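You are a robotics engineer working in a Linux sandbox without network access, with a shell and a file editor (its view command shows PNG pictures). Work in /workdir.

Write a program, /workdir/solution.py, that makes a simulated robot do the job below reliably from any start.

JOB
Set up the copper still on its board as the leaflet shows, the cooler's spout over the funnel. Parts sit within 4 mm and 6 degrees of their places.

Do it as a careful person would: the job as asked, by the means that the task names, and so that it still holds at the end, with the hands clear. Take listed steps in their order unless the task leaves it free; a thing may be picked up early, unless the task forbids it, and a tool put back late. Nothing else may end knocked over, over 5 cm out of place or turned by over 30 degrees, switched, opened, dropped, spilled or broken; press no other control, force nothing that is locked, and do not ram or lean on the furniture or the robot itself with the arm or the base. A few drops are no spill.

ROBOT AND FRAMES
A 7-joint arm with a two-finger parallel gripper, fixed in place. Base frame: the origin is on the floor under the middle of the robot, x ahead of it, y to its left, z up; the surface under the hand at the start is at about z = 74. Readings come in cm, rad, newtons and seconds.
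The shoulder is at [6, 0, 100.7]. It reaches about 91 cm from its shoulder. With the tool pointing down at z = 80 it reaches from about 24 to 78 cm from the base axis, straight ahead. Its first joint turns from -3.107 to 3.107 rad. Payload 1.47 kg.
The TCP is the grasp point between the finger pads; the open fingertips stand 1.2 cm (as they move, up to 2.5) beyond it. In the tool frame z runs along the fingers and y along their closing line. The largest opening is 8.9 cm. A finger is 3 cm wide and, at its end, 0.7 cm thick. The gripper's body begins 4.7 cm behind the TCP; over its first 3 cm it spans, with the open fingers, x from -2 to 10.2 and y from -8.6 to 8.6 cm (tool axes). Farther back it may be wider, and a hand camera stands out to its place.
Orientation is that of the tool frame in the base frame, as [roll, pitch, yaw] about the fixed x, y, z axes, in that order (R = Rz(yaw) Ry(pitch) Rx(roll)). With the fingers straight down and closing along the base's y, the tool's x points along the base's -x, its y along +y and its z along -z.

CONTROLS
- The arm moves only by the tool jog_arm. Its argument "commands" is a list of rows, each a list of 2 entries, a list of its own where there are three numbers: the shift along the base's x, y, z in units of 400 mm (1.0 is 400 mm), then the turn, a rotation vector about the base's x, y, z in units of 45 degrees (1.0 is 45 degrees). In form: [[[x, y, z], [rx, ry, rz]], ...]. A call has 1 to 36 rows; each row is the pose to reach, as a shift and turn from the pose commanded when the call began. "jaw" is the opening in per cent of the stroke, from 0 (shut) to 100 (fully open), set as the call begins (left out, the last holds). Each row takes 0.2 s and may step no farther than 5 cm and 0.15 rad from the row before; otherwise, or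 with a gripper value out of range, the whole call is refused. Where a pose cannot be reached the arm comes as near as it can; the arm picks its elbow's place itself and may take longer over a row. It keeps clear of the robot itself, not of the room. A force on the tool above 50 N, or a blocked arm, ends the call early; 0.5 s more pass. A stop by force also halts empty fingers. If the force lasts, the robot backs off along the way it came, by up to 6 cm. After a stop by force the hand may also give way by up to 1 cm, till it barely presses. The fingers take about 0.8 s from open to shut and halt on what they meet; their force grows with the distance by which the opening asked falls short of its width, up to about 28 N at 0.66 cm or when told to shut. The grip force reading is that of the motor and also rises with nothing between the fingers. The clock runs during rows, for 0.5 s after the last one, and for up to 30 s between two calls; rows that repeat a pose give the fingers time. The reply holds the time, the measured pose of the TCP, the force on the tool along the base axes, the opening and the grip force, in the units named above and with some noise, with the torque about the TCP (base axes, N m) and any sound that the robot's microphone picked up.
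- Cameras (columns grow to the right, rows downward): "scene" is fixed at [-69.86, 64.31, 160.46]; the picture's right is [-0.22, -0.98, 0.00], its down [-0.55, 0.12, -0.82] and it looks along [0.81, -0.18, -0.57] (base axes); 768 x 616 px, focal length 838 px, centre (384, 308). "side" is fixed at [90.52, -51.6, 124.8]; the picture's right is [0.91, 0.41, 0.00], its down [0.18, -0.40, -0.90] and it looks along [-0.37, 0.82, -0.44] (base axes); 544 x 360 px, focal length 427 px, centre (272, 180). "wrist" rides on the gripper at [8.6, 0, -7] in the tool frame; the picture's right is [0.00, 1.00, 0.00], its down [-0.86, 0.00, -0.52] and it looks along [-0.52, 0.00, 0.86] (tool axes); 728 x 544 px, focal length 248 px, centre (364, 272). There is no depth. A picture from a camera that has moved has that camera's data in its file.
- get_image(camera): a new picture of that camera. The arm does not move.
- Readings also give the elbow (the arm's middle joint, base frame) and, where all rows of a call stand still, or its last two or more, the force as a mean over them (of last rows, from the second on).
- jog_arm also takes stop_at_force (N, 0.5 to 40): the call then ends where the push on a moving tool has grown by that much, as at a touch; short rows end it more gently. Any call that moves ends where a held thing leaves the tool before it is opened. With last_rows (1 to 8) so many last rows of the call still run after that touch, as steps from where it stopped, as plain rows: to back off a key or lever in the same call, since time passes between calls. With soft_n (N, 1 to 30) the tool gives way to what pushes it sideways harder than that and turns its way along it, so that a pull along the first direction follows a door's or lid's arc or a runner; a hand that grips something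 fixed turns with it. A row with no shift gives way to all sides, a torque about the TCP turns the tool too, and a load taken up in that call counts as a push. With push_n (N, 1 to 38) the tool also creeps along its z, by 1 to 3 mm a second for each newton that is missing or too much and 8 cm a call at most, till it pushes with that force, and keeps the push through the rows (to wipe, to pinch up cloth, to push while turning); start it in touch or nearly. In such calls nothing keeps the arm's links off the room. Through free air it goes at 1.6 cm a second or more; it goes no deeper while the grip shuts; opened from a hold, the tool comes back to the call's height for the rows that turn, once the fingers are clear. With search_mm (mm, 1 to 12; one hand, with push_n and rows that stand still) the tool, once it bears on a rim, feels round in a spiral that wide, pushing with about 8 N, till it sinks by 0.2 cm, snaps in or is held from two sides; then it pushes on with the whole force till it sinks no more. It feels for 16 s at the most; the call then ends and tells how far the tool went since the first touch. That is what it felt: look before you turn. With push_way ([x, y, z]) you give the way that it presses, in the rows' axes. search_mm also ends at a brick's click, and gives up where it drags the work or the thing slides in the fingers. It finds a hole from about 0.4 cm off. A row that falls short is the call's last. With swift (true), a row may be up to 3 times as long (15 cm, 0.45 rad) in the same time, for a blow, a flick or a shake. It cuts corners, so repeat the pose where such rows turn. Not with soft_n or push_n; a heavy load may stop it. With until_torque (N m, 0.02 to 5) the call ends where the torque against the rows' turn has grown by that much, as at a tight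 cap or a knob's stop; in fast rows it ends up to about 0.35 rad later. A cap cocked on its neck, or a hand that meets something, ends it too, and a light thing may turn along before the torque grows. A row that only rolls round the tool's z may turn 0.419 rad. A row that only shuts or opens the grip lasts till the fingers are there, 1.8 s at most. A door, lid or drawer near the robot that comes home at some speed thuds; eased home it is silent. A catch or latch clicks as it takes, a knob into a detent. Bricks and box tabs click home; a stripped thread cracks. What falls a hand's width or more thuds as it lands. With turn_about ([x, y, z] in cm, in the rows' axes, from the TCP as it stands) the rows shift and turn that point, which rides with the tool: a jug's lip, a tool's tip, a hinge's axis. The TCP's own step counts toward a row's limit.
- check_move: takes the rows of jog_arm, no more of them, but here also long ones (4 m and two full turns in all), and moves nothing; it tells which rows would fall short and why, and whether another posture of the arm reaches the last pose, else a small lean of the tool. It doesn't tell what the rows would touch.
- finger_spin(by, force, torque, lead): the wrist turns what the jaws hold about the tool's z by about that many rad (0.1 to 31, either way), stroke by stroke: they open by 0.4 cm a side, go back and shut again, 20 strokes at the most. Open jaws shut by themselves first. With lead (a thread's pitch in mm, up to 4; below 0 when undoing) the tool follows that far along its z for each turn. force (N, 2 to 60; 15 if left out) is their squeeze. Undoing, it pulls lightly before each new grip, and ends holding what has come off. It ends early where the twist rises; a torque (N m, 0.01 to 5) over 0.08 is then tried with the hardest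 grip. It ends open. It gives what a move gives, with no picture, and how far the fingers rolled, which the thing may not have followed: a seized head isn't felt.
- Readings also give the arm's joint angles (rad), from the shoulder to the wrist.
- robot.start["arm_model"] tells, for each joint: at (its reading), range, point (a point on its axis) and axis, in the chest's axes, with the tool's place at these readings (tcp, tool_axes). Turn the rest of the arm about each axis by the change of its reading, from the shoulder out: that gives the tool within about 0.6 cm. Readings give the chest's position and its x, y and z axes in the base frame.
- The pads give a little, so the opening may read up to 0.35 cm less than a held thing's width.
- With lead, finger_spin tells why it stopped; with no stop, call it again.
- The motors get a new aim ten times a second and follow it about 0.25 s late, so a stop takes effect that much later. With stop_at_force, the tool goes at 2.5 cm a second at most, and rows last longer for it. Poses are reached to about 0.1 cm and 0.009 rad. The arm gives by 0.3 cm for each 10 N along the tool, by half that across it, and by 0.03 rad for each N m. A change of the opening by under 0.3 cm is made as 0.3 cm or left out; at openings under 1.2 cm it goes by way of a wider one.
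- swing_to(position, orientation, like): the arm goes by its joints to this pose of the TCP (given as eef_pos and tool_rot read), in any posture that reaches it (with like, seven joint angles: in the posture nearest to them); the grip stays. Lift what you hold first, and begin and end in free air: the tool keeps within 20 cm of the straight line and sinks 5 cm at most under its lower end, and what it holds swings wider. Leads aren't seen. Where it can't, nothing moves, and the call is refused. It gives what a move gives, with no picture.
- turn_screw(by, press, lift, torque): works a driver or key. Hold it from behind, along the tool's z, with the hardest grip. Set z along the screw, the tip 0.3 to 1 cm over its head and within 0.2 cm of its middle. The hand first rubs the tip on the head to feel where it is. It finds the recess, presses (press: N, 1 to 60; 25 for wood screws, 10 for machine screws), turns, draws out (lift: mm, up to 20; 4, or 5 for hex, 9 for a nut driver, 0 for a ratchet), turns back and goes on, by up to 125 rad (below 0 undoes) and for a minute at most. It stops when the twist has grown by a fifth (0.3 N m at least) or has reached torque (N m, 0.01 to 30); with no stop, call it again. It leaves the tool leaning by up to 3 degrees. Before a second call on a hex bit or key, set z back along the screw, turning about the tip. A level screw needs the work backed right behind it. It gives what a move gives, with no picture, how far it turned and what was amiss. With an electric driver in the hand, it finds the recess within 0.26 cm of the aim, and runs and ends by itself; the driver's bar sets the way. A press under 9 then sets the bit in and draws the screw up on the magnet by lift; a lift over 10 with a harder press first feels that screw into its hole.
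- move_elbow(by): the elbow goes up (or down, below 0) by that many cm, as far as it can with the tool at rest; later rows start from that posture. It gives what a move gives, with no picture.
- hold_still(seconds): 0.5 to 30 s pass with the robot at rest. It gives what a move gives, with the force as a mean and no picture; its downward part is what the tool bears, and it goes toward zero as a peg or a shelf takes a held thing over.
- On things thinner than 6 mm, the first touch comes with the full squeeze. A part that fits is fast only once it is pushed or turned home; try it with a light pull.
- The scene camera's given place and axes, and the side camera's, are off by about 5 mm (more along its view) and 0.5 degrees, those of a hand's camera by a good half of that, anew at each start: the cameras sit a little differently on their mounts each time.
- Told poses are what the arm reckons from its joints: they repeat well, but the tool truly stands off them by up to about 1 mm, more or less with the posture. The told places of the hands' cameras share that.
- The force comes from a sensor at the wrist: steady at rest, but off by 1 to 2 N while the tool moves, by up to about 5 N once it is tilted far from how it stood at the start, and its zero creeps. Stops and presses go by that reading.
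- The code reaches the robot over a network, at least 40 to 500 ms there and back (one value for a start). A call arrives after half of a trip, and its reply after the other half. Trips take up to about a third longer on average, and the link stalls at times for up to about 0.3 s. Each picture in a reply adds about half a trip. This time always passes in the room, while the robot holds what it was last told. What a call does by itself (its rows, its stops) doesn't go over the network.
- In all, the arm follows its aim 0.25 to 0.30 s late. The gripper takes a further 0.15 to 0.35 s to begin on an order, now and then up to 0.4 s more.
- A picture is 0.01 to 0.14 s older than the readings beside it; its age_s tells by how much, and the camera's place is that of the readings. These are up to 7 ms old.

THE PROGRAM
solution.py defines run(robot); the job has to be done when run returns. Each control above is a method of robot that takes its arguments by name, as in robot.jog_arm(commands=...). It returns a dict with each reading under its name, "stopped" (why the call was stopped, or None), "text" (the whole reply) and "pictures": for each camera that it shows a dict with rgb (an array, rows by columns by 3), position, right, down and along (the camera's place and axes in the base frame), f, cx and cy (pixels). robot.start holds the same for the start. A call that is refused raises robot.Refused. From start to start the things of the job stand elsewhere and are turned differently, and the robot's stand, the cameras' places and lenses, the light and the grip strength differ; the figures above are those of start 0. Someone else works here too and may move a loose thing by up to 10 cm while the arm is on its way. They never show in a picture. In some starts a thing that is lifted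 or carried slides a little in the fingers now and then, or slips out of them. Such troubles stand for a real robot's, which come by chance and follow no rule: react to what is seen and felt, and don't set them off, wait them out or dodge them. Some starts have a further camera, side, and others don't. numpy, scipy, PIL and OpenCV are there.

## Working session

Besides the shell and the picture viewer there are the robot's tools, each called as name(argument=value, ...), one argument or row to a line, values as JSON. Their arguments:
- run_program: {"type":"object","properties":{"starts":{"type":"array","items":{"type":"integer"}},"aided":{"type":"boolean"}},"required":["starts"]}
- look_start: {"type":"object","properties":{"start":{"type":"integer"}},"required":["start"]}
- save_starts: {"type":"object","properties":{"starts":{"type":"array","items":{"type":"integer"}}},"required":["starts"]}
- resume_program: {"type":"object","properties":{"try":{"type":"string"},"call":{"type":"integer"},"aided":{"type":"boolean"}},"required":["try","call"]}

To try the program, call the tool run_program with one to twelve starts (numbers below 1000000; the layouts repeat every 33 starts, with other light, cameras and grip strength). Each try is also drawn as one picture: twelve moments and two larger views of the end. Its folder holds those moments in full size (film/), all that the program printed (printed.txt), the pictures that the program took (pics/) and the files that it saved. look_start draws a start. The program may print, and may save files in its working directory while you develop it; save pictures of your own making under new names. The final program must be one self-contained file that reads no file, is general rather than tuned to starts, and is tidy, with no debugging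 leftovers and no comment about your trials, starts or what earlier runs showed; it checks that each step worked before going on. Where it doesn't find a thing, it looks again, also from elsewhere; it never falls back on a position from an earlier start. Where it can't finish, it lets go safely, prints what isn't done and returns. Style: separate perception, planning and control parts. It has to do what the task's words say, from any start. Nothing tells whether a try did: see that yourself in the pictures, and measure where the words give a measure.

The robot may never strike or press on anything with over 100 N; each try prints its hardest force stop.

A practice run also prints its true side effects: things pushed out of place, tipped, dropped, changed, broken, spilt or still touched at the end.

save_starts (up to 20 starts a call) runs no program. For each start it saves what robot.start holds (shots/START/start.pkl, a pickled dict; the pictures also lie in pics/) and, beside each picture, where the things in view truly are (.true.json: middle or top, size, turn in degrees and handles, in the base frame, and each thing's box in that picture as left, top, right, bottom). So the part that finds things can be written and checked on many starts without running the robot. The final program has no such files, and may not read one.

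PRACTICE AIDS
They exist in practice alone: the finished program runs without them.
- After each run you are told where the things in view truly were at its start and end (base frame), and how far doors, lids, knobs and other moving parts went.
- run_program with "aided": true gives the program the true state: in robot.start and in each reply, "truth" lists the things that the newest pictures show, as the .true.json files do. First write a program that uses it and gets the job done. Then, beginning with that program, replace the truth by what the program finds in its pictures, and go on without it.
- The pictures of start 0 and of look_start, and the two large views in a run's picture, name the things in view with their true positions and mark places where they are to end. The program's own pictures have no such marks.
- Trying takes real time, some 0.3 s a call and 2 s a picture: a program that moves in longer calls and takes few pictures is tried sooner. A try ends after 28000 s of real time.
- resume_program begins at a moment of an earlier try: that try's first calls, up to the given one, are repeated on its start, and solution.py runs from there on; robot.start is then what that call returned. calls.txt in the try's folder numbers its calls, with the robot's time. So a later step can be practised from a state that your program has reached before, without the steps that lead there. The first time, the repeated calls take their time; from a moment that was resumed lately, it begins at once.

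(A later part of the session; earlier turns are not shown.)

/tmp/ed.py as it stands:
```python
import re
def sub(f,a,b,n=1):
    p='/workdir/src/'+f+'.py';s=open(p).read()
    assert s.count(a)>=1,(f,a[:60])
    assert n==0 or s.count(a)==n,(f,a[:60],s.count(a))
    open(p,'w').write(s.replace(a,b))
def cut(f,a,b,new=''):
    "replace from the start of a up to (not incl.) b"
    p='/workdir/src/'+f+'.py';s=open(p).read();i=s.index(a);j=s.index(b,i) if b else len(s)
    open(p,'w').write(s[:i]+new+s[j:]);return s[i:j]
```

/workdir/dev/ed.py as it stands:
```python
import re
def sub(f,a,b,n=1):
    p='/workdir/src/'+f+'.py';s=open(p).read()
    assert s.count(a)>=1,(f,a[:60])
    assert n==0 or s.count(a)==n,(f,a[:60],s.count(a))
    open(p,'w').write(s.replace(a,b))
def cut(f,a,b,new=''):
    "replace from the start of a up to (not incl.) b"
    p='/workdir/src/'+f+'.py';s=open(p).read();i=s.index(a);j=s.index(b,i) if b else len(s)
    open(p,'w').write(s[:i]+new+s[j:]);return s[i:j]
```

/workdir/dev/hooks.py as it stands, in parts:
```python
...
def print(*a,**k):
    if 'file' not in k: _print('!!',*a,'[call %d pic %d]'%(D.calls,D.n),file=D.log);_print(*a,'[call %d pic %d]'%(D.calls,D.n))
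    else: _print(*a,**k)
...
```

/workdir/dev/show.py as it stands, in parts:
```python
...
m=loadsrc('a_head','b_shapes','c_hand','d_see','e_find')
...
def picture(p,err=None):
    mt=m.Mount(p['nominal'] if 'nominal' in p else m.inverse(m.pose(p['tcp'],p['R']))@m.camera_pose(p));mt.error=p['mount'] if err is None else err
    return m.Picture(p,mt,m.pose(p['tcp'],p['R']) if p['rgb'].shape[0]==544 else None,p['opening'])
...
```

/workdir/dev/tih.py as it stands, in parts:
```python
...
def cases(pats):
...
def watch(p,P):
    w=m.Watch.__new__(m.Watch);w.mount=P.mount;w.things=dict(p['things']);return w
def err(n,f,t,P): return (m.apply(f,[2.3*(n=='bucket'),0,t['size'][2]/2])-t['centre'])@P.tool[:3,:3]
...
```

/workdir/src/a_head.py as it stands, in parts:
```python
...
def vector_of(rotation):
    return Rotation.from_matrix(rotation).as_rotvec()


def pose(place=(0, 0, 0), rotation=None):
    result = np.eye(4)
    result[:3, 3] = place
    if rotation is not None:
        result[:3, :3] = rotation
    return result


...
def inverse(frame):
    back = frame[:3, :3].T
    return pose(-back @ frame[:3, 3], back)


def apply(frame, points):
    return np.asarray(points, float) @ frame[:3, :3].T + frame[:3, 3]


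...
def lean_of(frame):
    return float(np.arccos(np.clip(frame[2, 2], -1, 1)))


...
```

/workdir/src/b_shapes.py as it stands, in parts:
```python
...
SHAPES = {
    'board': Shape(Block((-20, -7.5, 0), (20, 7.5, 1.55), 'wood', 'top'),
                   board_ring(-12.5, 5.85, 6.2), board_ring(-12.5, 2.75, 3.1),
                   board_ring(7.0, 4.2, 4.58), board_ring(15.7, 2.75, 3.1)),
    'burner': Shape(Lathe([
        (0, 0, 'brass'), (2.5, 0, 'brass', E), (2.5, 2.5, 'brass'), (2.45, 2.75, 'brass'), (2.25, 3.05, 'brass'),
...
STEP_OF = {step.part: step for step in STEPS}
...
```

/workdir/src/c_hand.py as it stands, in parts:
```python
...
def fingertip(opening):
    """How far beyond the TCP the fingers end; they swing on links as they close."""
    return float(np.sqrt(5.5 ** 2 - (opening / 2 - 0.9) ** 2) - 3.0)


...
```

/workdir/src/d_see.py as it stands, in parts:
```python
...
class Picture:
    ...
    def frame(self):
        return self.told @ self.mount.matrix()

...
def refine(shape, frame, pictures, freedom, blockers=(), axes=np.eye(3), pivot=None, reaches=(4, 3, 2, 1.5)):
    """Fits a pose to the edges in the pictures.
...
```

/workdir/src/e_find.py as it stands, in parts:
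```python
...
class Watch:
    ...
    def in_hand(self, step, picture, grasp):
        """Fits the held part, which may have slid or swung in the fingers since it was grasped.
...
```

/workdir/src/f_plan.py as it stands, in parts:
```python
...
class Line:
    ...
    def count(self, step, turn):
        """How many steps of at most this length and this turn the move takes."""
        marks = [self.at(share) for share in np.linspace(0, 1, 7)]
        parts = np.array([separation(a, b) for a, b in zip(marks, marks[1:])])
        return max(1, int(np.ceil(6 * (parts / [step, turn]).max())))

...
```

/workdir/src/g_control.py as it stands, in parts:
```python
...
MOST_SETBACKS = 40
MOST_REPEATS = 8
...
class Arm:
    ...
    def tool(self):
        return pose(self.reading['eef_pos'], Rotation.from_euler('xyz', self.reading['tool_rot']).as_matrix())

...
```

```bash
cd /workdir/dev; cat > /tmp/e2.py <<'EOF'
import sys;sys.path.insert(0,'/workdir/dev')
from ed import sub,cut
sub('g_control','''        while len(setbacks) < MOST_SETBACKS and setbacks[-MOST_REPEATS:] != setbacks[-1:] * MOST_REPEATS or not setbacks:
''','''        while len(setbacks) < MOST_SETBACKS:
''')
sub('g_control','''                setbacks.append(str(setback))
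                trouble = self.arm.tool[:3, 3] if setback.place is None else setback.place
''','''                trouble = self.arm.tool[:3, 3] if setback.place is None else setback.place
                setbacks.append(str(setback))
                if setbacks[-MOST_REPEATS:].count(str(setback)) == MOST_REPEATS:
                    break
''')
EOF
python3 /tmp/e2.py
cat > tih2.py <<'EOF'
"in-hand benchmark 2: y-centred grasp, summary by part"
from tih import *
import collections
def centred(n,g):
    st=m.STEP_OF[n]
    if st.grip.pinch: return g
    y=m.apply(m.inverse(g),np.mean(st.grip.band,0))[1]
    return g@m.pose([0,y,0]) if abs(y)<.3 else g
if __name__=='__main__':
  R=collections.defaultdict(list)
  for d,k,p,n,g,t in cases([a for a in sys.argv[1:] if a[0]!='-']):
    P=picture(p);g=centred(n,g);fr=P.tool@m.inverse(g);st=m.STEP_OF[n];w=watch(p,P);s=w.in_hand(st,P,g)
    e0,e=err(n,fr,t,P),err(n,s.frame,t,P);eh=np.linalg.norm((P.tool[:3,:3]@e)[:2]);R[n].append((eh,abs((P.tool[:3,:3]@e)[2]),s.support,np.linalg.norm((P.tool[:3,:3]@e0)[:2])))
    if '-v' in sys.argv or eh>.22 or np.linalg.norm(e)>.35 or s.support<.45: print(d,k,'%-11s'%n,'nom',e0,'| now %.2f'%s.support,e,m.vector_of(s.frame[:3,:3]@fr[:3,:3].T)@P.tool[:3,:3]*57.3,'true tilt',t['tilt'],flush=True)
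  for n,v in R.items():
    v=np.array(v);print('%-11s n %d horiz med %.2f max %.2f vert max %.2f sup min %.2f med %.2f | nominal horiz med %.2f'%(n,len(v),np.median(v[:,0]),v[:,0].max(),v[:,1].max(),v[:,2].min(),np.median(v[:,2]),np.median(v[:,3])))
EOF
time OMP_NUM_THREADS=1 python3 tih2.py 016_ 017_ 018_ 021_
```

```text
018_start122 9 burner      nom [-0.09 -0.01  0.11] | now 0.76 [-0.24 -0.02  0.06] [-0.07 -0.07  0.  ] true tilt 0
018_start122 42 flask       nom [-0.13 -0.06  0.02] | now 0.73 [ 0.18 -0.07  0.34] [ 0.  -7.9 -0. ] true tilt 0
018_start122 44 flask       nom [-0.07 -0.03 -0.11] | now 0.74 [ 0.24 -0.04  0.22] [ 0.05 -7.97  0.01] true tilt 1
018_start122 66 pipe        nom [-0.47 -0.07  0.08] | now 0.67 [-0.47 -0.09  0.31] [ 0.63  0.   -0.04] true tilt 0
018_start122 67 pipe        nom [-0.49  0.03  0.07] | now 0.55 [-0.49  0.02  0.07] [ 0.3   0.   -0.01] true tilt 0
018_start122 69 pipe        nom [-0.46  0.02  0.08] | now 0.57 [-0.46  0.02  0.08] [ 0.16  0.   -0.02] true tilt 0
018_start122 70 pipe        nom [-0.52  0.01  0.05] | now 0.74 [-0.52  0.02  0.05] [-0.2   0.   -0.28] true tilt 1
018_start122 71 pipe        nom [-0.51  0.07  0.08] | now 0.71 [-0.51  0.13  0.08] [-0.95 -0.   -0.29] true tilt 1
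018_start122 77 pipe        nom [-0.13  0.01  0.73] | now 0.70 [-0.13 -0.05  0.73] [ 1.18 -0.    0.26] true tilt 3
018_start122 78 pipe        nom [-0.2   0.03  0.66] | now 0.67 [-0.2  -0.04  0.66] [ 1.2  -0.    0.26] true tilt 3
018_start122 79 pipe        nom [-0.24 -0.01  0.7 ] | now 0.68 [-0.24 -0.05  0.7 ] [ 0.69 -0.    0.2 ] true tilt 3
021_start150 62 pipe        nom [ 0.27 -0.   -0.06] | now 0.44 [ 0.27 -0.08  1.41] [ 1.97 -0.    0.06] true tilt 1
021_start150 63 pipe        nom [ 0.23  0.02 -0.  ] | now 0.50 [ 0.27 -0.14  0.45] [3.4  0.01 0.72] true tilt 1
021_start150 64 pipe        nom [ 0.25  0.07 -0.06] | now 0.45 [0.25 0.04 1.33] [ 0.83  0.   -0.04] true tilt 2
021_start150 65 pipe        nom [ 0.19 -0.2  -0.17] | now 0.50 [ 0.22 -0.26  0.22] [1.74 0.01 0.54] true tilt 2
021_start150 71 pipe        nom [0.39 0.09 0.02] | now 0.32 [0.36 0.18 0.09] [-1.44 -0.   -0.43] true tilt 2
021_start150 72 pipe        nom [ 0.4   0.06 -0.01] | now 0.46 [0.45 0.01 0.8 ] [0.66 0.   0.86] true tilt 1
021_start150 73 pipe        nom [ 0.35  0.05 -0.01] | now 0.29 [0.33 0.1  0.02] [-0.66  0.   -0.33] true tilt 2
021_start150 74 pipe        nom [0.35 0.08 0.08] | now 0.31 [0.38 0.06 0.09] [-0.13  0.    0.6 ] true tilt 1
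021_start150 81 thermometer nom [-0.14 -0.15 -0.1 ] | now 0.76 [ 0.01 -0.11 -0.37] [ 0.   -0.15  0.  ] true tilt 0
021_start157 12 wick        nom [ 0.04  0.02 -0.04] | now 0.53 [-0.28  0.04  0.33] [ 0.05 -0.05  0.  ] true tilt 0
021_start164 15 wick        nom [0.17 0.2  0.02] | now 0.66 [0.14 0.21 0.03] [ 0.1   0.02 -0.05] true tilt 0
021_start164 32 column      nom [ 0.05 -0.24  0.04] | now 0.90 [ 0.06 -0.22 -0.01] [ 0.15 -0.    0.09] true tilt 0
021_start164 50 bucket      nom [-0.04  0.29 -0.16] | now 0.81 [-0.03  0.26 -0.02] [0.97 0.27 1.2 ] true tilt 1
021_start164 57 pipe        nom [ 0.07 -0.15 -0.18] | now 0.57 [ 0.08 -0.18 -0.17] [-0.43  0.    0.51] true tilt 1
021_start169 39 dish        nom [-0.22 -0.19 -0.41] | now 0.67 [-0.24 -0.04  0.13] [-5.09  0.2   1.  ] true tilt 0
021_start169 48 basket      nom [-0.15 -0.04 -0.05] | now 0.61 [-0.33 -0.03  0.16] [ 0.   -0.17 -0.  ] true tilt 0
burner      n 15 horiz med 0.14 max 0.24 vert max 0.12 sup min 0.68 med 0.80 | nominal horiz med 0.08
wick        n 14 horiz med 0.09 max 0.28 vert max 0.33 sup min 0.47 med 0.58 | nominal horiz med 0.07
stand       n 11 horiz med 0.07 max 0.13 vert max 0.08 sup min 0.78 med 0.83 | nominal horiz med 0.10
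dish        n 20 horiz med 0.10 max 0.26 vert max 0.15 sup min 0.64 med 0.86 | nominal horiz med 0.12
pot         n 12 horiz med 0.08 max 0.18 vert max 0.14 sup min 0.80 med 0.92 | nominal horiz med 0.12
column      n 10 horiz med 0.09 max 0.23 vert max 0.16 sup min 0.88 med 0.91 | nominal horiz med 0.09
basket      n 10 horiz med 0.09 max 0.17 vert max 0.33 sup min 0.61 med 0.79 | nominal horiz med 0.13
helmet      n 9 horiz med 0.05 max 0.21 vert max 0.11 sup min 0.60 med 0.86 | nominal horiz med 0.11
flask       n 11 horiz med 0.07 max 0.27 vert max 0.30 sup min 0.53 med 0.73 | nominal horiz med 0.06
funnel      n 8 horiz med 0.11 max 0.15 vert max 0.27 sup min 0.76 med 0.90 | nominal horiz med 0.10
pedestal    n 10 horiz med 0.10 max 0.22 vert max 0.08 sup min 0.71 med 0.86 | nominal horiz med 0.11
bucket      n 8 horiz med 0.12 max 0.26 vert max 0.08 sup min 0.81 med 0.90 | nominal horiz med 0.19
coil        n 8 horiz med 0.10 max 0.15 vert max 0.21 sup min 0.65 med 0.80 | nominal horiz med 0.10
pipe        n 22 horiz med 0.38 max 1.09 vert max 0.99 sup min 0.29 med 0.62 | nominal horiz med 0.33
thermometer n 11 horiz med 0.08 max 0.15 vert max 0.36 sup min 0.73 med 0.76 | nominal horiz med 0.16
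real	1m48.345s
user	1m40.368s
sys	0m6.969s
```

```bash
cd /workdir; grep -n "pipe" runs/021_start150/log.txt | head -5| cut -c1-200; awk '/== pipe/{f=1} /== thermo/{f=0} f' runs/021_start150/log.txt | cut -c1-190 | grep -v "settle coil" | head -90; for r in runs/02[01]_* runs/01[678]_*; do echo $r $(grep -m1 "follow pipe" $r/log.txt | cut -c1-150); done
```

```text
18:  _sight pipe sc 0.86 sup 0.66 n 261  err [ 0.3   0.15 -0.02] lean 0.0/0 dyaw 0.4 at [ 47.5  -75.85  74.43] 1s
37:  follow pipe sc 0.96 sup 0.74 n 266 moved [-0.    0.    0.01] 0.1deg err [ 0.39  0.26 -0.01] lean 0.0/0 dyaw 0.5
286:== pipe call 198 813s tilt 46 [-1.06 86.   85.12  0.96 -0.77 -0.21] [ -0.53  56.32 106.4    1.93  -0.77  -0.21] q3 -0.2
289:  follow pipe sc 1.03 sup 0.84 n 211 moved [-0.17 -0.    0.01] 0.3deg err [ 0.22  0.25 -0.02] lean 0.0/0 dyaw 0.2
293:  in_hand pipe sc 0.45 sup 0.45 n 108 moved [ 0.79  0.14 -1.08] 2.0deg err [ 0.97  0.37 -0.99] lean 2.0/1 dyaw 0.6
== pipe call 198 813s tilt 46 [-1.06 86.   85.12  0.96 -0.77 -0.21] [ -0.53  56.32 106.4    1.93  -0.77  -0.21] q3 -0.2
  call 199 jog_arm {'jaw': 40.5} -> [ 47.3  -70.11  89.93] F [-0.6 -0.6 -0.6] open 3.63 0.0  q [-0.81  0.93 -0.32  1.22 -0.31  0.31 -0.55]
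 [pic 61 call 200 821s]
  follow pipe sc 1.03 sup 0.84 n 211 moved [-0.17 -0.    0.01] 0.3deg err [ 0.22  0.25 -0.02] lean 0.0/0 dyaw 0.2
  call 201 jog_arm {'stop_at_force': 4.0} -> [ 47.85 -74.97  85.15] F [-0.6 -0.8 -0.5] open 3.63 0.0 
  call 202 jog_arm {'jaw': 0.0} -> [ 47.86 -74.96  85.14] F [-0.2 -0.9 -0.5] open 1.25 27.9  q [-0.93  1.25 -0.25  0.76 -0.26  0.43 -0.63]
 [pic 62 call 205 840s]
  in_hand pipe sc 0.45 sup 0.45 n 108 moved [ 0.79  0.14 -1.08] 2.0deg err [ 0.97  0.37 -0.99] lean 2.0/1 dyaw 0.6
  settle helmet sc 0.72 sup 0.72 n 119 moved [0.03 0.15 0.  ] 0.0deg err [0.06 0.29 0.01] lean 0.0/0
 [pic 63 call 207 845s]
  in_hand pipe sc 0.47 sup 0.47 n 102 moved [-0.11  0.17 -0.41] 3.5deg err [ 0.26  0.31 -0.35] lean 1.2/1 dyaw 1.0
  settle helmet sc 0.83 sup 0.83 n 101 moved [0.01 0.   0.  ] 0.0deg err [0.06 0.29 0.01] lean 0.0/0
 [pic 64 call 209 851s]
  in_hand pipe sc 0.31 sup 0.31 n 99 moved [-0.34  0.09 -0.  ] 2.1deg err [-0.11  0.27  0.14] lean 1.3/2 dyaw 1.0
!! Setback: the pipe does not hang as it should. [call 209 pic 65]
  call 210 jog_arm {'jaw': 0.0} -> [ 53.98 -28.65 109.97] F [-0.5 -0.4 -2.3] open 1.21 28.1  q [-1.35 -0.17  0.61  2.08  1.02  0.8  -2.72]
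 [pic 65 call 212 865s]
  in_hand pipe sc 0.55 sup 0.55 n 102 moved [ 0.18  0.07 -0.32] 2.7deg err [ 0.3   0.07 -0.3 ] lean 0.9/2 dyaw -0.1
  call 213 jog_arm {'stop_at_force': 3.0} -> [ 47.96 -74.51  85.96] F [-0.8 -1.9 -2.2] open 1.25 28.1 stopped in row 15: the force on the tool changed by as much 
  call 214 jog_arm {'stop_at_force': 3.0} -> [ 47.97 -74.53  85.22] F [-0.4 -1.6 -0.7] open 1.25 27.7 stopped in row 12: the force on the tool changed by as much 
  touch short -0.19 [-0.09 -0.03 -0.19]
  call 215 jog_arm {'jaw': 40.5} -> [ 47.98 -74.51  85.27] F [-0.3 -0.7 -0.5] open 3.59 0.0  q [-0.87  1.22 -0.34  0.86 -0.22  0.34 -0.61]
 [pic 66 call 217 882s]
  at_seat pipe sc 0.83 sup 0.64 n 204 moved [-0.    0.06  0.  ] 0.1deg err [ 0.29  0.34 -0.03] lean 0.0/0 dyaw 0.3
  PLACED pipe misfit 0.23 [ 46.89  -4.84 -21.29] TRUE [ 47.09  -4.72 -21.25] 0
 [pic 67 call 219 889s]
 [pic 68 call 221 894s]
 [pic 69 call 223 901s]
  check coil sc 0.43 sup 0.49 n 252 moved [-0.   -0.03  0.01] 0.0deg err [0.08 0.11 0.02] lean 0.0/0
== pipe call 223 908s tilt 46 [-1.06 85.92 85.11  0.96 -0.77 -0.21] [ -0.53  56.3  106.4    1.93  -0.77  -0.21] q3 -0.7
  call 224 jog_arm {'jaw': 40.5} -> [ 47.23 -70.03  89.99] F [ 0.  -0.2 -0.7] open 3.59 0.0  q [-0.77  0.93 -0.37  1.23 -0.23  0.3  -0.59]
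 [pic 70 call 225 919s]
  follow pipe sc 0.83 sup 0.64 n 206 moved [ 0.   -0.09 -0.  ] 0.1deg err [ 0.29  0.25 -0.03] lean 0.0/0 dyaw 0.5
  call 226 jog_arm {'stop_at_force': 4.0} -> [ 48.06 -74.94  85.13] F [-0.3 -0.4 -0.5] open 3.59 0.1 
  call 227 jog_arm {'jaw': 0.0} -> [ 48.07 -74.93  85.12] F [-0.3 -0.3 -0.6] open 1.21 27.5  q [-0.9   1.26 -0.31  0.75 -0.19  0.43 -0.65]
 [pic 71 call 230 936s]
  in_hand pipe sc 0.43 sup 0.43 n 103 moved [ 0.44  0.17 -0.52] 1.0deg err [ 0.61  0.46 -0.37] lean 1.0/2 dyaw -0.2
  settle helmet sc 0.74 sup 0.74 n 117 moved [0.02 0.01 0.  ] 0.0deg err [0.08 0.3  0.01] lean 0.0/0
 [pic 72 call 232 941s]
  in_hand pipe sc 0.42 sup 0.42 n 101 moved [ 0.43  0.16 -0.51] 1.0deg err [ 0.56  0.48 -0.36] lean 0.3/1 dyaw 0.2
  settle helmet sc 0.80 sup 0.80 n 109 moved [-0.02 -0.01  0.  ] 0.0deg err [0.06 0.29 0.01] lean 0.0/0
  call 233 jog_arm {'stop_at_force': 3.0} -> [ 53.95 -28.64 107.74] F [-0.1 -0.5 -0.1] open 1.21 28.5 stopped in row 12: the force on the tool changed by as much 
  call 234 jog_arm {'stop_at_force': 3.0} -> [ 53.98 -28.62 107.76] F [ 0.1 -0.5  0.4] open 1.25 28.5 stopped in row 4: the force on the tool changed by as much a
  touch short 0.85 [ 0.04 -0.02  0.85]
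!! jam pipe 0.85 [call 234 pic 73]
 [pic 73 call 236 958s]
  in_hand pipe sc 0.45 sup 0.45 n 103 moved [ 0.33  0.16 -0.55] 1.5deg err [ 0.54  0.42 -0.42] lean 1.0/2 dyaw 0.3
  settle helmet sc 0.76 sup 0.76 n 108 moved [0.   0.01 0.  ] 0.0deg err [0.06 0.29 0.01] lean 0.0/0
  call 237 jog_arm {'stop_at_force': 3.0} -> [ 53.79 -28.68 107.74] F [ 0.2 -0.2 -0.5] open 1.21 27.9 stopped in row 11: the force on the tool changed by as much 
  call 238 jog_arm {'stop_at_force': 3.0} -> [ 53.78 -28.69 107.74] F [ 0.1 -0.4  0. ] open 1.21 28.2 stopped in row 5: the force on the tool changed by as much a
  touch short 0.80 [-0.09 -0.09  0.8 ]
!! jam pipe 0.80 [call 238 pic 74]
  call 240 jog_arm {'stop_at_force': 3.0} -> [ 54.08 -28.45 107.61] F [-0.1 -0.1 -0.5] open 1.21 28.1 stopped in row 7: the force on the tool changed by as much a
  call 241 jog_arm {'stop_at_force': 3.0} -> [ 54.07 -28.43 107.6 ] F [ 0.9  0.2 -0.5] open 1.21 28.1 stopped in row 5: the force on the tool changed by as much a
  touch short 0.66 [0.01 0.06 0.66]
!! jam pipe 0.66 [call 241 pic 74]
  call 243 jog_arm {'stop_at_force': 3.0} -> [ 53.9  -28.39 107.71] F [-0.2 -0.5 -0.4] open 1.21 28.3 stopped in row 6: the force on the tool changed by as much a
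  call 244 jog_arm {'stop_at_force': 3.0} -> [ 53.86 -28.39 107.71] F [-0.2 -0.4 -0.2] open 1.21 28.3 stopped in row 4: the force on the tool changed by as much a
  touch short 0.77 [-0.01 -0.01  0.77]
!! jam pipe 0.77 [call 244 pic 74]
  call 246 jog_arm {'stop_at_force': 3.0} -> [ 53.7  -28.49 107.72] F [ 0.  -0.3 -0.6] open 1.21 28.1 stopped in row 7: the force on the tool changed by as much a
  call 247 jog_arm {'stop_at_force': 3.0} -> [ 53.71 -28.47 107.73] F [-0.3 -0.6 -0.1] open 1.21 28.0 stopped in row 4: the force on the tool changed by as much a
  touch short 0.79 [0.03 0.02 0.79]
!! jam pipe 0.79 [call 247 pic 74]
  call 249 jog_arm {'stop_at_force': 3.0} -> [ 53.7  -28.78 107.71] F [-0.1 -0.1 -0.5] open 1.21 27.8 stopped in row 6: the force on the tool changed by as much a
  call 250 jog_arm {'stop_at_force': 3.0} -> [ 53.69 -28.78 107.71] F [-0.2 -0.6  0. ] open 1.21 27.6 stopped in row 5: the force on the tool changed by as much a
  touch short 0.77 [ 0.01 -0.07  0.77]
!! jam pipe 0.77 [call 250 pic 74]
  call 252 jog_arm {'stop_at_force': 3.0} -> [ 53.91 -28.81 107.75] F [ 0.1 -0.6 -0.2] open 1.21 27.8 stopped in row 7: the force on the tool changed by as much a
  call 253 jog_arm {'stop_at_force': 3.0} -> [ 53.9  -28.82 107.75] F [ 0.2 -0.6  0. ] open 1.21 27.5 stopped in row 4: the force on the tool changed by as much a
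  touch short 0.81 [ 0.03 -0.    0.81]
!! jam pipe 0.81 [call 253 pic 74]
  call 255 jog_arm {'stop_at_force': 3.0} -> [ 54.03 -28.73 107.72] F [-0.2 -0.5 -0.4] open 1.21 27.8 stopped in row 7: the force on the tool changed by as much a
  call 256 jog_arm {'stop_at_force': 3.0} -> [ 54.03 -28.73 107.72] F [-0.1 -0.5 -0.2] open 1.21 27.7 stopped in row 4: the force on the tool changed by as much a
  touch short 0.78 [-0.03 -0.02  0.78]
!! jam pipe 0.78 [call 256 pic 74]
 [pic 74 call 258 1047s]
  in_hand pipe sc 0.45 sup 0.45 n 101 moved [ 0.26  0.18 -0.45] 1.4deg err [ 0.54  0.43 -0.36] lean 0.3/1 dyaw -0.8
  settle helmet sc 0.77 sup 0.77 n 108 moved [-0.04 -0.03 -0.  ] 0.0deg err [0.02 0.26 0.01] lean 0.0/0
  call 259 jog_arm {'stop_at_force': 3.0} -> [ 53.91 -28.65 107.78] F [-0.3 -0.4 -1.5] open 1.21 27.9 stopped in row 12: the force on the tool changed by as much 
  call 260 jog_arm {'stop_at_force': 3.0} -> [ 53.91 -28.67 107.75] F [ 0.2 -0.9 -0.2] open 1.21 28.3 stopped in row 4: the force on the tool changed by as much a
  touch short 0.90 [-0.05 -0.06  0.9 ]
!! jam pipe 0.90 [call 260 pic 75]
  call 262 jog_arm {'stop_at_force': 3.0} -> [ 54.41 -28.39 106.56] F [ 0.2 -0.7  0.1] open 1.21 28.3 stopped in row 18: the force on the tool changed by as much 
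  touch short -0.29 [ 0.09  0.01 -0.29]
  call 263 jog_arm {'jaw': 40.5} -> [ 54.34 -28.34 106.55] F [-0.3 -0.8 -0.3] open 3.59 0.1  q [-1.09 -0.1   0.4   2.11  0.95  0.72 -2.71]
 [pic 75 call 265 1080s]
  at_seat pipe sc 1.00 sup 0.77 n 204 moved [-0.37 -0.16  0.  ] 0.4deg err [ 0.17  0.26 -0.04] lean 0.0/0 dyaw 0.8
  PLACED pipe misfit 0.24 [-0.11 -0.03  0.  ] TRUE [-0.04 -0.2   0.05] 0
runs/020_start112 follow pipe sc 1.04 sup 0.82 n 279 moved [0. 0. 0.01] 0.0deg err [ 0.01 0.1 -0.04] lean 0.0/0 dyaw 0.1
runs/020_start113 follow pipe sc 1.00 sup 0.80 n 198 moved [-0.01 -0.01 0.01] 0.0deg err [-0.04 -0.06 -0.04] lean 0.0/0 dyaw -0.2
runs/021_start150 follow pipe sc 0.96 sup 0.74 n 266 moved [-0. 0. 0.01] 0.1deg err [ 0.39 0.26 -0.01] lean 0.0/0 dyaw 0.5
runs/021_start157 follow pipe sc 1.01 sup 0.80 n 278 moved [-0.01 -0. 0.01] 0.0deg err [-0.01 -0.04 -0.03] lean 0.0/0 dyaw 0.1
runs/021_start164 follow pipe sc 0.94 sup 0.74 n 288 moved [-0.01 0. 0.02] 0.0deg err [ 0.35 -0.06 -0.01] lean 0.0/0 dyaw 0.3
runs/021_start169 follow pipe sc 1.06 sup 0.85 n 280 moved [-0. 0.01 0.01] 0.0deg err [-0.03 0.07 -0.05] lean 0.0/0 dyaw -0.1
runs/016_start10 follow pipe sc 0.83 sup 0.72 n 290 moved [-0.01 -0. 0.02] 0.0deg err [ 0.09 -0.11 -0.02] lean 0.0/0 dyaw -0.2
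runs/016_start11 follow pipe sc 0.84 sup 0.71 n 292 moved [-0. 0.01 0.01] 0.0deg err [ 0.09 -0.12 -0.02] lean 0.0/0 dyaw -0.3
runs/016_start3 follow pipe sc 0.89 sup 0.78 n 275 moved [-0.01 -0. 0.01] 0.0deg err [-0.02 0.04 -0.05] lean 0.0/0 dyaw -0.1
runs/016_start7 follow pipe sc 0.89 sup 0.77 n 303 moved [-0. 0.01 0.01] 0.0deg err [ 0.08 -0.11 -0.02] lean 0.0/0 dyaw -0.0
runs/017_start1
runs/017_start17
runs/017_start32
runs/017_start4
runs/018_start100 follow pipe sc 0.98 sup 0.76 n 180 moved [0. 0. 0.] 0.0deg err [ 0.04 -0.04 -0.05] lean 0.0/0 dyaw -0.1
runs/018_start111 follow pipe sc 0.85 sup 0.65 n 293 moved [-0. 0.01 0.01] 0.1deg err [-0.03 -0.08 -0.03] lean 0.0/0 dyaw -0.1
runs/018_start116 follow pipe sc 0.92 sup 0.73 n 339 moved [0.01 0.02 0.02] 0.0deg err [ 0.01 -0.03 0. ] lean 0.0/0 dyaw 0.1
runs/018_start122 follow pipe sc 0.83 sup 0.64 n 209 moved [-0.01 -0. 0. ] 0.0deg err [ 0.02 -0.07 -0.04] lean 0.0/0 dyaw 0.0
```

```bash
cd /workdir/dev; cat > tih3.py <<'EOF'
from tih2 import *
part=sys.argv[1]
V={'A':[0,.1,0,.05,0,.04],'B':[.3,.1,.05,.05,.008,.04],'C':[.3,.3,.3,.03,.02,.03],'D':[.15,.15,.15,.05,.01,.04]}
for d,k,p,n,g,t in cases(sys.argv[2:]):
    if n!=part: continue
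    P=picture(p);g=centred(n,g);fr=P.tool@m.inverse(g);st=m.STEP_OF[n];ax=P.tool[:3,:3];piv=m.apply(g,[0,0,m.fingertip(st.grip.width)-1.2])
    o=''
    for a,f in V.items():
        l=m.refine(m.SHAPES[n],fr,[P],f,axes=ax,pivot=piv,reaches=(10,8,6,4,3,2,1.5));o+=' |%s %.2f %s'%(a,l.support,err(n,l.frame,t,P))
    print(d[-7:],k,'nom',err(n,fr,t,P),o,flush=True)
EOF
OMP_NUM_THREADS=1 python3 tih3.py pipe 011_ 016_ 017_ 018_ 021_
```

```text
start11 55 nom [-0.01 -0.06  0.07]  |A 0.73 [ 0.   -0.09  0.02] |B 0.82 [ 0.02 -0.1   0.02] |C 0.81 [ 0.01 -0.08 -0.09] |D 0.83 [ 0.01 -0.09 -0.05]
tart116 60 nom [ 0.01  0.01 -0.  ]  |A 0.69 [ 0.01  0.01 -0.  ] |B 0.77 [ 0.06 -0.06 -0.02] |C 0.68 [ 0.05  0.06 -0.1 ] |D 0.80 [ 0.05 -0.06 -0.07]
tart122 66 nom [-0.47 -0.07  0.08]  |A 0.51 [-0.47 -0.24  0.08] |B 0.81 [-0.07 -0.08  0.05] |C 0.88 [-0.16 -0.08 -0.51] |D 0.68 [-0.34 -0.06 -0.12]
tart122 67 nom [-0.49  0.03  0.07]  |A 0.55 [-0.49 -0.06  0.07] |B 0.76 [-0.06  0.01  0.04] |C 0.90 [-0.15  0.01 -0.49] |D 0.65 [-0.16 -0.01 -0.27]
tart122 68 nom [-0.48 -0.09  0.07]  |A 0.47 [-0.48 -0.2   0.07] |B 0.75 [-0.06 -0.08  0.04] |C 0.62 [-0.27 -0.25 -0.16] |D 0.63 [-0.39 -0.28 -0.09]
tart122 69 nom [-0.46  0.02  0.08]  |A 0.52 [-0.46 -0.05  0.08] |B 0.45 [-0.42 -0.13  0.05] |C 0.71 [-0.54 -0.19 -0.26] |D 0.68 [-0.38 -0.22 -0.12]
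tart122 70 nom [-0.52  0.01  0.05]  |A 0.82 [-0.52  0.21  0.05] |B 0.77 [-0.2   0.21  0.02] |C 0.82 [-0.33  0.16 -0.07] |D 0.81 [-0.38  0.18 -0.07]
tart122 71 nom [-0.51  0.07  0.08]  |A 0.76 [-0.51  0.25  0.08] |B 0.89 [-0.26  0.17  0.05] |C 0.82 [-0.32  0.14 -0.04] |D 0.83 [-0.42  0.18 -0.05]
tart122 77 nom [-0.13  0.01  0.73]  |A 0.70 [-0.13 -0.09  0.73] |B 0.66 [-0.02 -0.06  0.73] |C 0.77 [-0.21 -0.03  0.19] |D 0.67 [-0.07 -0.06  0.63]
tart122 78 nom [-0.2   0.03  0.66]  |A 0.66 [-0.2  -0.07  0.66] |B 0.72 [-0.07 -0.04  0.66] |C 0.77 [-0.28 -0.01  0.09] |D 0.60 [-0.13 -0.2   0.52]
tart122 79 nom [-0.24 -0.01  0.7 ]  |A 0.68 [-0.24 -0.03  0.7 ] |B 0.70 [ 0.13 -0.03  0.69] |C 0.80 [-0.22 -0.05  0.11] |D 0.56 [-0.12 -0.08  0.46]
tart150 62 nom [ 0.27 -0.   -0.06]  |A 0.64 [ 0.29  0.08 -0.17] |B 0.75 [ 0.24  0.11 -0.16] |C 0.77 [ 0.22  0.17 -0.21] |D 0.78 [ 0.23  0.14 -0.17]
tart150 63 nom [ 0.23  0.02 -0.  ]  |A 0.62 [ 0.24  0.15 -0.09] |B 0.74 [ 0.2   0.15 -0.09] |C 0.72 [ 0.19  0.2  -0.12] |D 0.73 [ 0.2   0.17 -0.09]
tart150 64 nom [ 0.25  0.07 -0.06]  |A 0.63 [ 0.27  0.16 -0.17] |B 0.73 [ 0.23  0.2  -0.14] |C 0.73 [ 0.22  0.24 -0.16] |D 0.75 [ 0.22  0.22 -0.15]
tart150 65 nom [ 0.19 -0.2  -0.17]  |A 0.68 [ 0.19 -0.01 -0.22] |B 0.81 [ 0.17 -0.11 -0.27] |C 0.82 [ 0.16 -0.09 -0.3 ] |D 0.82 [ 0.17 -0.1  -0.27]
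tart150 71 nom [0.39 0.09 0.02]  |A 0.41 [ 0.38  0.22 -0.05] |B 0.67 [ 0.26  0.13 -0.12] |C 0.70 [ 0.23  0.2  -0.21] |D 0.62 [ 0.29  0.15 -0.14]
tart150 72 nom [ 0.4   0.06 -0.01]  |A 0.40 [ 0.4   0.18 -0.08] |B 0.43 [0.46 0.38 0.1 ] |C 0.46 [0.44 0.31 0.15] |D 0.47 [0.44 0.37 0.18]
tart150 73 nom [ 0.35  0.05 -0.01]  |A 0.42 [ 0.36  0.13 -0.12] |B 0.42 [0.41 0.31 0.04] |C 0.46 [0.4  0.3  0.12] |D 0.48 [0.4  0.34 0.14]
tart150 74 nom [0.35 0.08 0.08]  |A 0.42 [ 0.36  0.12 -0.05] |B 0.78 [ 0.22  0.12 -0.1 ] |C 0.79 [ 0.21  0.18 -0.18] |D 0.82 [ 0.22  0.15 -0.15]
tart157 61 nom [0.03 0.09 0.02]  |A 0.77 [ 0.04  0.04 -0.01] |B 0.80 [ 0.02  0.03 -0.02] |C 0.80 [-0.    0.05 -0.1 ] |D 0.79 [ 0.01  0.04 -0.05]
tart164 57 nom [ 0.07 -0.15 -0.18]  |A 0.54 [ 0.08 -0.12 -0.17] |B 0.71 [ 0.   -0.21 -0.19] |C 0.72 [ 0.02 -0.17 -0.19] |D 0.71 [ 0.02 -0.2  -0.2 ]
tart169 72 nom [ 0.01  0.01 -0.03]  |A 0.73 [ 0.01  0.04 -0.03] |B 0.78 [ 0.07  0.01 -0.03] |C 0.77 [0.07 0.02 0.06] |D 0.78 [0.06 0.01 0.03]
```

```bash
cd /workdir/dev; cat > tih4.py <<'EOF'
from tih2 import *
N=0
for d,k,p,n,g,t in cases(sys.argv[1:]):
    T=m.pose(p['tcp'],p['R']);g=centred(n,g);fr=T@m.inverse(g);N+=1
    e=t['centre']-m.apply(fr,[2.3*(n=='bucket'),0,t['size'][2]/2])
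    if np.linalg.norm(e)>.33 or abs(t['tilt']-np.degrees(m.lean_of(fr)))>2.5: print(d,k,'%-11s'%n,'true-nom world',e,'tool',e@T[:3,:3],'tilt %s/%.0f'%(t['tilt'],np.degrees(m.lean_of(fr))),'tooltilt %.0f'%np.degrees(np.arccos(-T[2,2])),'open',p['opening'])
print(N)
EOF
OMP_NUM_THREADS=1 python3 tih4.py 01 02 | grep -v "150 .* pipe"
```

```text
s/014_start0 15 stand       true-nom world [ 1.39  0.58 -0.9 ] tool [0.62 0.86 1.41] tilt 18/0 tooltilt 30 open 1.88
s/014_start0 16 stand       true-nom world [ 2.46 -0.08 -1.54] tool [0.69 2.26 1.68] tilt 29/0 tooltilt 20 open 1.76
s/014_start0 17 stand       true-nom world [ 2.4  -0.1  -1.46] tool [0.65 2.21 1.61] tilt 29/0 tooltilt 20 open 1.76
s/014_start3 18 dish        true-nom world [ 0.04  0.01 -0.43] tool [0.04 0.2  0.39] tilt 4/0 tooltilt 27 open 1.04
s/014_start3 35 flask       true-nom world [ 0.01 -0.07  0.15] tool [ 0.05  0.08 -0.14] tilt 14/0 tooltilt 24 open 2.44
s/014_start3 36 flask       true-nom world [-0.07 -0.19 -0.75] tool [-0.44  0.16  0.62] tilt 16/0 tooltilt 26 open 2.44
s/014_start3 37 flask       true-nom world [-0.17 -0.23 -0.87] tool [-0.61  0.15  0.67] tilt 14/0 tooltilt 27 open 2.44
s/014_start3 38 flask       true-nom world [-0.17 -0.24 -0.63] tool [-0.5   0.17  0.44] tilt 11/0 tooltilt 28 open 2.44
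s/014_start3 39 flask       true-nom world [-0.21 -0.25 -0.16] tool [-0.32  0.17  0.04] tilt 5/0 tooltilt 22 open 2.44
s/014_start3 40 flask       true-nom world [-0.18 -0.07 -0.12] tool [-0.21  0.07  0.05] tilt 6/0 tooltilt 22 open 2.44
s/014_start3 41 flask       true-nom world [ 0.02 -0.09  0.12] tool [ 0.07  0.09 -0.1 ] tilt 9/0 tooltilt 26 open 2.44
s/014_start3 42 flask       true-nom world [ 0.04 -0.07 -0.06] tool [0.01 0.07 0.07] tilt 10/0 tooltilt 26 open 2.44
s/014_start3 43 flask       true-nom world [-0.07 -0.05 -0.12] tool [-0.12  0.05  0.08] tilt 9/0 tooltilt 26 open 2.44
s/014_start3 44 flask       true-nom world [-0.   -0.09 -0.21] tool [-0.09  0.09  0.18] tilt 8/0 tooltilt 27 open 2.44
s/014_start3 45 flask       true-nom world [ 0.04 -0.11 -0.15] tool [-0.03  0.11  0.15] tilt 9/0 tooltilt 27 open 2.44
s/014_start3 46 flask       true-nom world [-0.02 -0.03 -0.88] tool [-0.43  0.04  0.77] tilt 9/1 tooltilt 28 open 2.44
s/014_start3 47 flask       true-nom world [-0.14 -0.04 -1.01] tool [-0.6   0.04  0.83] tilt 8/0 tooltilt 28 open 2.44
s/014_start3 48 flask       true-nom world [ 0.01 -0.11 -1.06] tool [-0.54  0.11  0.91] tilt 9/0 tooltilt 32 open 2.44
s/014_start3 49 flask       true-nom world [ 0.01 -0.03 -1.08] tool [-0.56  0.04  0.92] tilt 10/0 tooltilt 32 open 2.44
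s/014_start3 50 flask       true-nom world [ 0.04 -0.04 -1.12] tool [-0.56  0.05  0.97] tilt 9/0 tooltilt 32 open 2.39
s/014_start3 51 flask       true-nom world [-0.02 -0.09 -1.11] tool [-0.61  0.09  0.93] tilt 9/0 tooltilt 33 open 2.39
s/014_start3 52 flask       true-nom world [ 0.09 -0.07 -0.28] tool [-0.05  0.08  0.29] tilt 4/0 tooltilt 28 open 2.39
s/014_start3 53 flask       true-nom world [ 0.07 -0.09 -0.21] tool [-0.03  0.09  0.22] tilt 4/0 tooltilt 28 open 2.39
s/014_start3 77 bucket      true-nom world [-2.4 -0.7  0. ] tool [-2.12 -1.33 -0.11] tilt 1/0 tooltilt 5 open 0.56
s/015_start0 1 stand       true-nom world [ 0.11  0.35 -0.05] tool [0.29 0.09 0.22] tilt 3/0 tooltilt 31 open 1.96
s/015_start0 2 stand       true-nom world [ 0.13  0.66 -0.35] tool [0.43 0.14 0.62] tilt 4/3 tooltilt 28 open 1.93
s/015_start0 3 stand       true-nom world [ 0.12  0.69 -0.36] tool [0.48 0.15 0.6 ] tilt 0/6 tooltilt 25 open 1.93
s/015_start0 6 dish        true-nom world [-0.13 -0.06 -0.45] tool [-0.14  0.2   0.4 ] tilt 6/0 tooltilt 27 open 1.04
s/015_start0 7 dish        true-nom world [-0.12 -0.04 -0.57] tool [-0.13  0.29  0.49] tilt 0/6 tooltilt 33 open 1.04
/016_start11 18 dish        true-nom world [-0.    0.05 -0.55] tool [-0.01  0.2   0.51] tilt 5/0 tooltilt 27 open 0.99
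/016_start11 19 dish        true-nom world [ 0.1   0.09 -0.53] tool [0.09 0.19 0.51] tilt 0/6 tooltilt 32 open 0.99
s/016_start7 18 dish        true-nom world [-0.07 -0.01 -0.67] tool [-0.06  0.29  0.6 ] tilt 5/0 tooltilt 27 open 1.03
s/016_start7 19 dish        true-nom world [-0.14  0.08 -0.57] tool [-0.12  0.21  0.55] tilt 0/6 tooltilt 33 open 1.03
/017_start32 31 dish        true-nom world [-0.04  0.01 -0.49] tool [-0.03  0.25  0.43] tilt 5/0 tooltilt 27 open 1.09
/017_start32 32 dish        true-nom world [ 0.04 -0.02 -0.54] tool [0.03 0.27 0.47] tilt 1/5 tooltilt 32 open 1.09
s/017_start4 31 dish        true-nom world [-0.03  0.2  -0.38] tool [-0.08  0.01  0.42] tilt 3/0 tooltilt 27 open 1.09
s/017_start4 32 dish        true-nom world [-0.09  0.1  -0.44] tool [-0.12  0.16  0.41] tilt 0/3 tooltilt 30 open 1.09
s/017_start4 59 bucket      true-nom world [-0.27  0.19 -0.09] tool [-0.25  0.22  0.07] tilt 1/0 tooltilt 5 open 0.56
018_start116 22 dish        true-nom world [-0.06  0.1  -0.64] tool [0.05 0.2  0.62] tilt 6/0 tooltilt 27 open 1.08
018_start116 23 dish        true-nom world [-0.07  0.09 -0.5 ] tool [0.03 0.18 0.49] tilt 0/6 tooltilt 33 open 1.08
018_start122 22 dish        true-nom world [ 0.05  0.01 -0.86] tool [0.02 0.44 0.74] tilt 8/0 tooltilt 27 open 1.0
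018_start122 23 dish        true-nom world [-0.09  0.06 -0.87] tool [0.04 0.42 0.76] tilt 0/8 tooltilt 35 open 1.0
018_start122 26 pot         true-nom world [ 0.16 -0.04 -0.31] tool [0.16 0.   0.31] tilt 1/0 tooltilt 0 open 5.92
018_start122 66 pipe        true-nom world [ 0.46 -0.17 -0.01] tool [ 0.47  0.07 -0.08] tilt 0/0 tooltilt 10 open 1.21
018_start122 67 pipe        true-nom world [ 0.49 -0.07 -0.02] tool [ 0.49 -0.03 -0.07] tilt 0/0 tooltilt 10 open 1.21
018_start122 68 pipe        true-nom world [ 0.46 -0.18 -0.02] tool [ 0.48  0.09 -0.07] tilt 0/0 tooltilt 10 open 1.21
018_start122 69 pipe        true-nom world [ 0.46 -0.08 -0.  ] tool [ 0.46 -0.02 -0.08] tilt 0/0 tooltilt 10 open 1.21
018_start122 70 pipe        true-nom world [-0.52 -0.   -0.04] tool [ 0.52 -0.01 -0.05] tilt 1/0 tooltilt 10 open 1.21
018_start122 71 pipe        true-nom world [-0.51 -0.07 -0.01] tool [ 0.51 -0.07 -0.08] tilt 1/0 tooltilt 10 open 1.21
018_start122 77 pipe        true-nom world [ 0.25 -0.04  0.7 ] tool [ 0.13 -0.01 -0.73] tilt 3/0 tooltilt 10 open 1.16
018_start122 78 pipe        true-nom world [ 0.31 -0.02  0.62] tool [ 0.2  -0.03 -0.66] tilt 3/1 tooltilt 10 open 1.16
018_start122 79 pipe        true-nom world [ 0.35 -0.08  0.64] tool [ 0.24  0.01 -0.7 ] tilt 3/0 tooltilt 10 open 1.16
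019_start111 15 wick        true-nom world [-0.    0.04 -0.05] tool [-0.05 -0.    0.03] tilt 67/72 tooltilt 18 open 2.12
019_start111 16 wick        true-nom world [ 0.    0.09 -0.06] tool [-0.1  -0.02  0.05] tilt 74/79 tooltilt 11 open 2.12
020_start112 36 wick        true-nom world [ 0.01 -0.11 -0.05] tool [-0.07 -0.1  -0.01] tilt 3/0 tooltilt 59 open 2.12
021_start150 18 dish        true-nom world [-0.05  0.01 -0.4 ] tool [-0.05  0.16  0.36] tilt 4/0 tooltilt 27 open 1.09
021_start150 19 dish        true-nom world [-0.11  0.07 -0.44] tool [-0.09  0.15  0.42] tilt 1/4 tooltilt 31 open 1.09
021_start150 33 basket      true-nom world [ 0.01 -0.13 -0.6 ] tool [-0.15  0.12  0.58] tilt 0/0 tooltilt 20 open 1.36
021_start157 19 dish        true-nom world [-0.05 -0.04 -0.58] tool [-0.02  0.21  0.54] tilt 6/0 tooltilt 27 open 1.09
021_start157 20 dish        true-nom world [-0.09 -0.01 -0.54] tool [0.01 0.22 0.5 ] tilt 0/6 tooltilt 33 open 1.09
021_start157 24 pot         true-nom world [-0.06  0.02 -0.49] tool [ 0.02 -0.06  0.49] tilt 1/0 tooltilt 1 open 5.87
021_start157 25 pot         true-nom world [-0.09  0.07 -0.4 ] tool [ 0.07 -0.09  0.4 ] tilt 0/1 tooltilt 1 open 5.87
021_start164 25 dish        true-nom world [-0.04 -0.24 -0.54] tool [0.19 0.38 0.41] tilt 6/0 tooltilt 27 open 1.07
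021_start164 26 dish        true-nom world [ 0.04 -0.22 -0.55] tool [0.21 0.35 0.42] tilt 0/6 tooltilt 33 open 1.05
021_start164 50 bucket      true-nom world [-0.26 -0.09 -0.18] tool [ 0.04 -0.29  0.16] tilt 1/0 tooltilt 5 open 0.55
021_start169 25 wick        true-nom world [ 0.07  0.04 -0.14] tool [-0.11  0.08  0.08] tilt 3/0 tooltilt 45 open 2.21
021_start169 38 dish        true-nom world [ 0.19 -0.01 -0.46] tool [0.19 0.17 0.43] tilt 5/0 tooltilt 27 open 1.09
021_start169 39 dish        true-nom world [ 0.23 -0.   -0.44] tool [0.22 0.19 0.41] tilt 0/5 tooltilt 32 open 1.09
242
```

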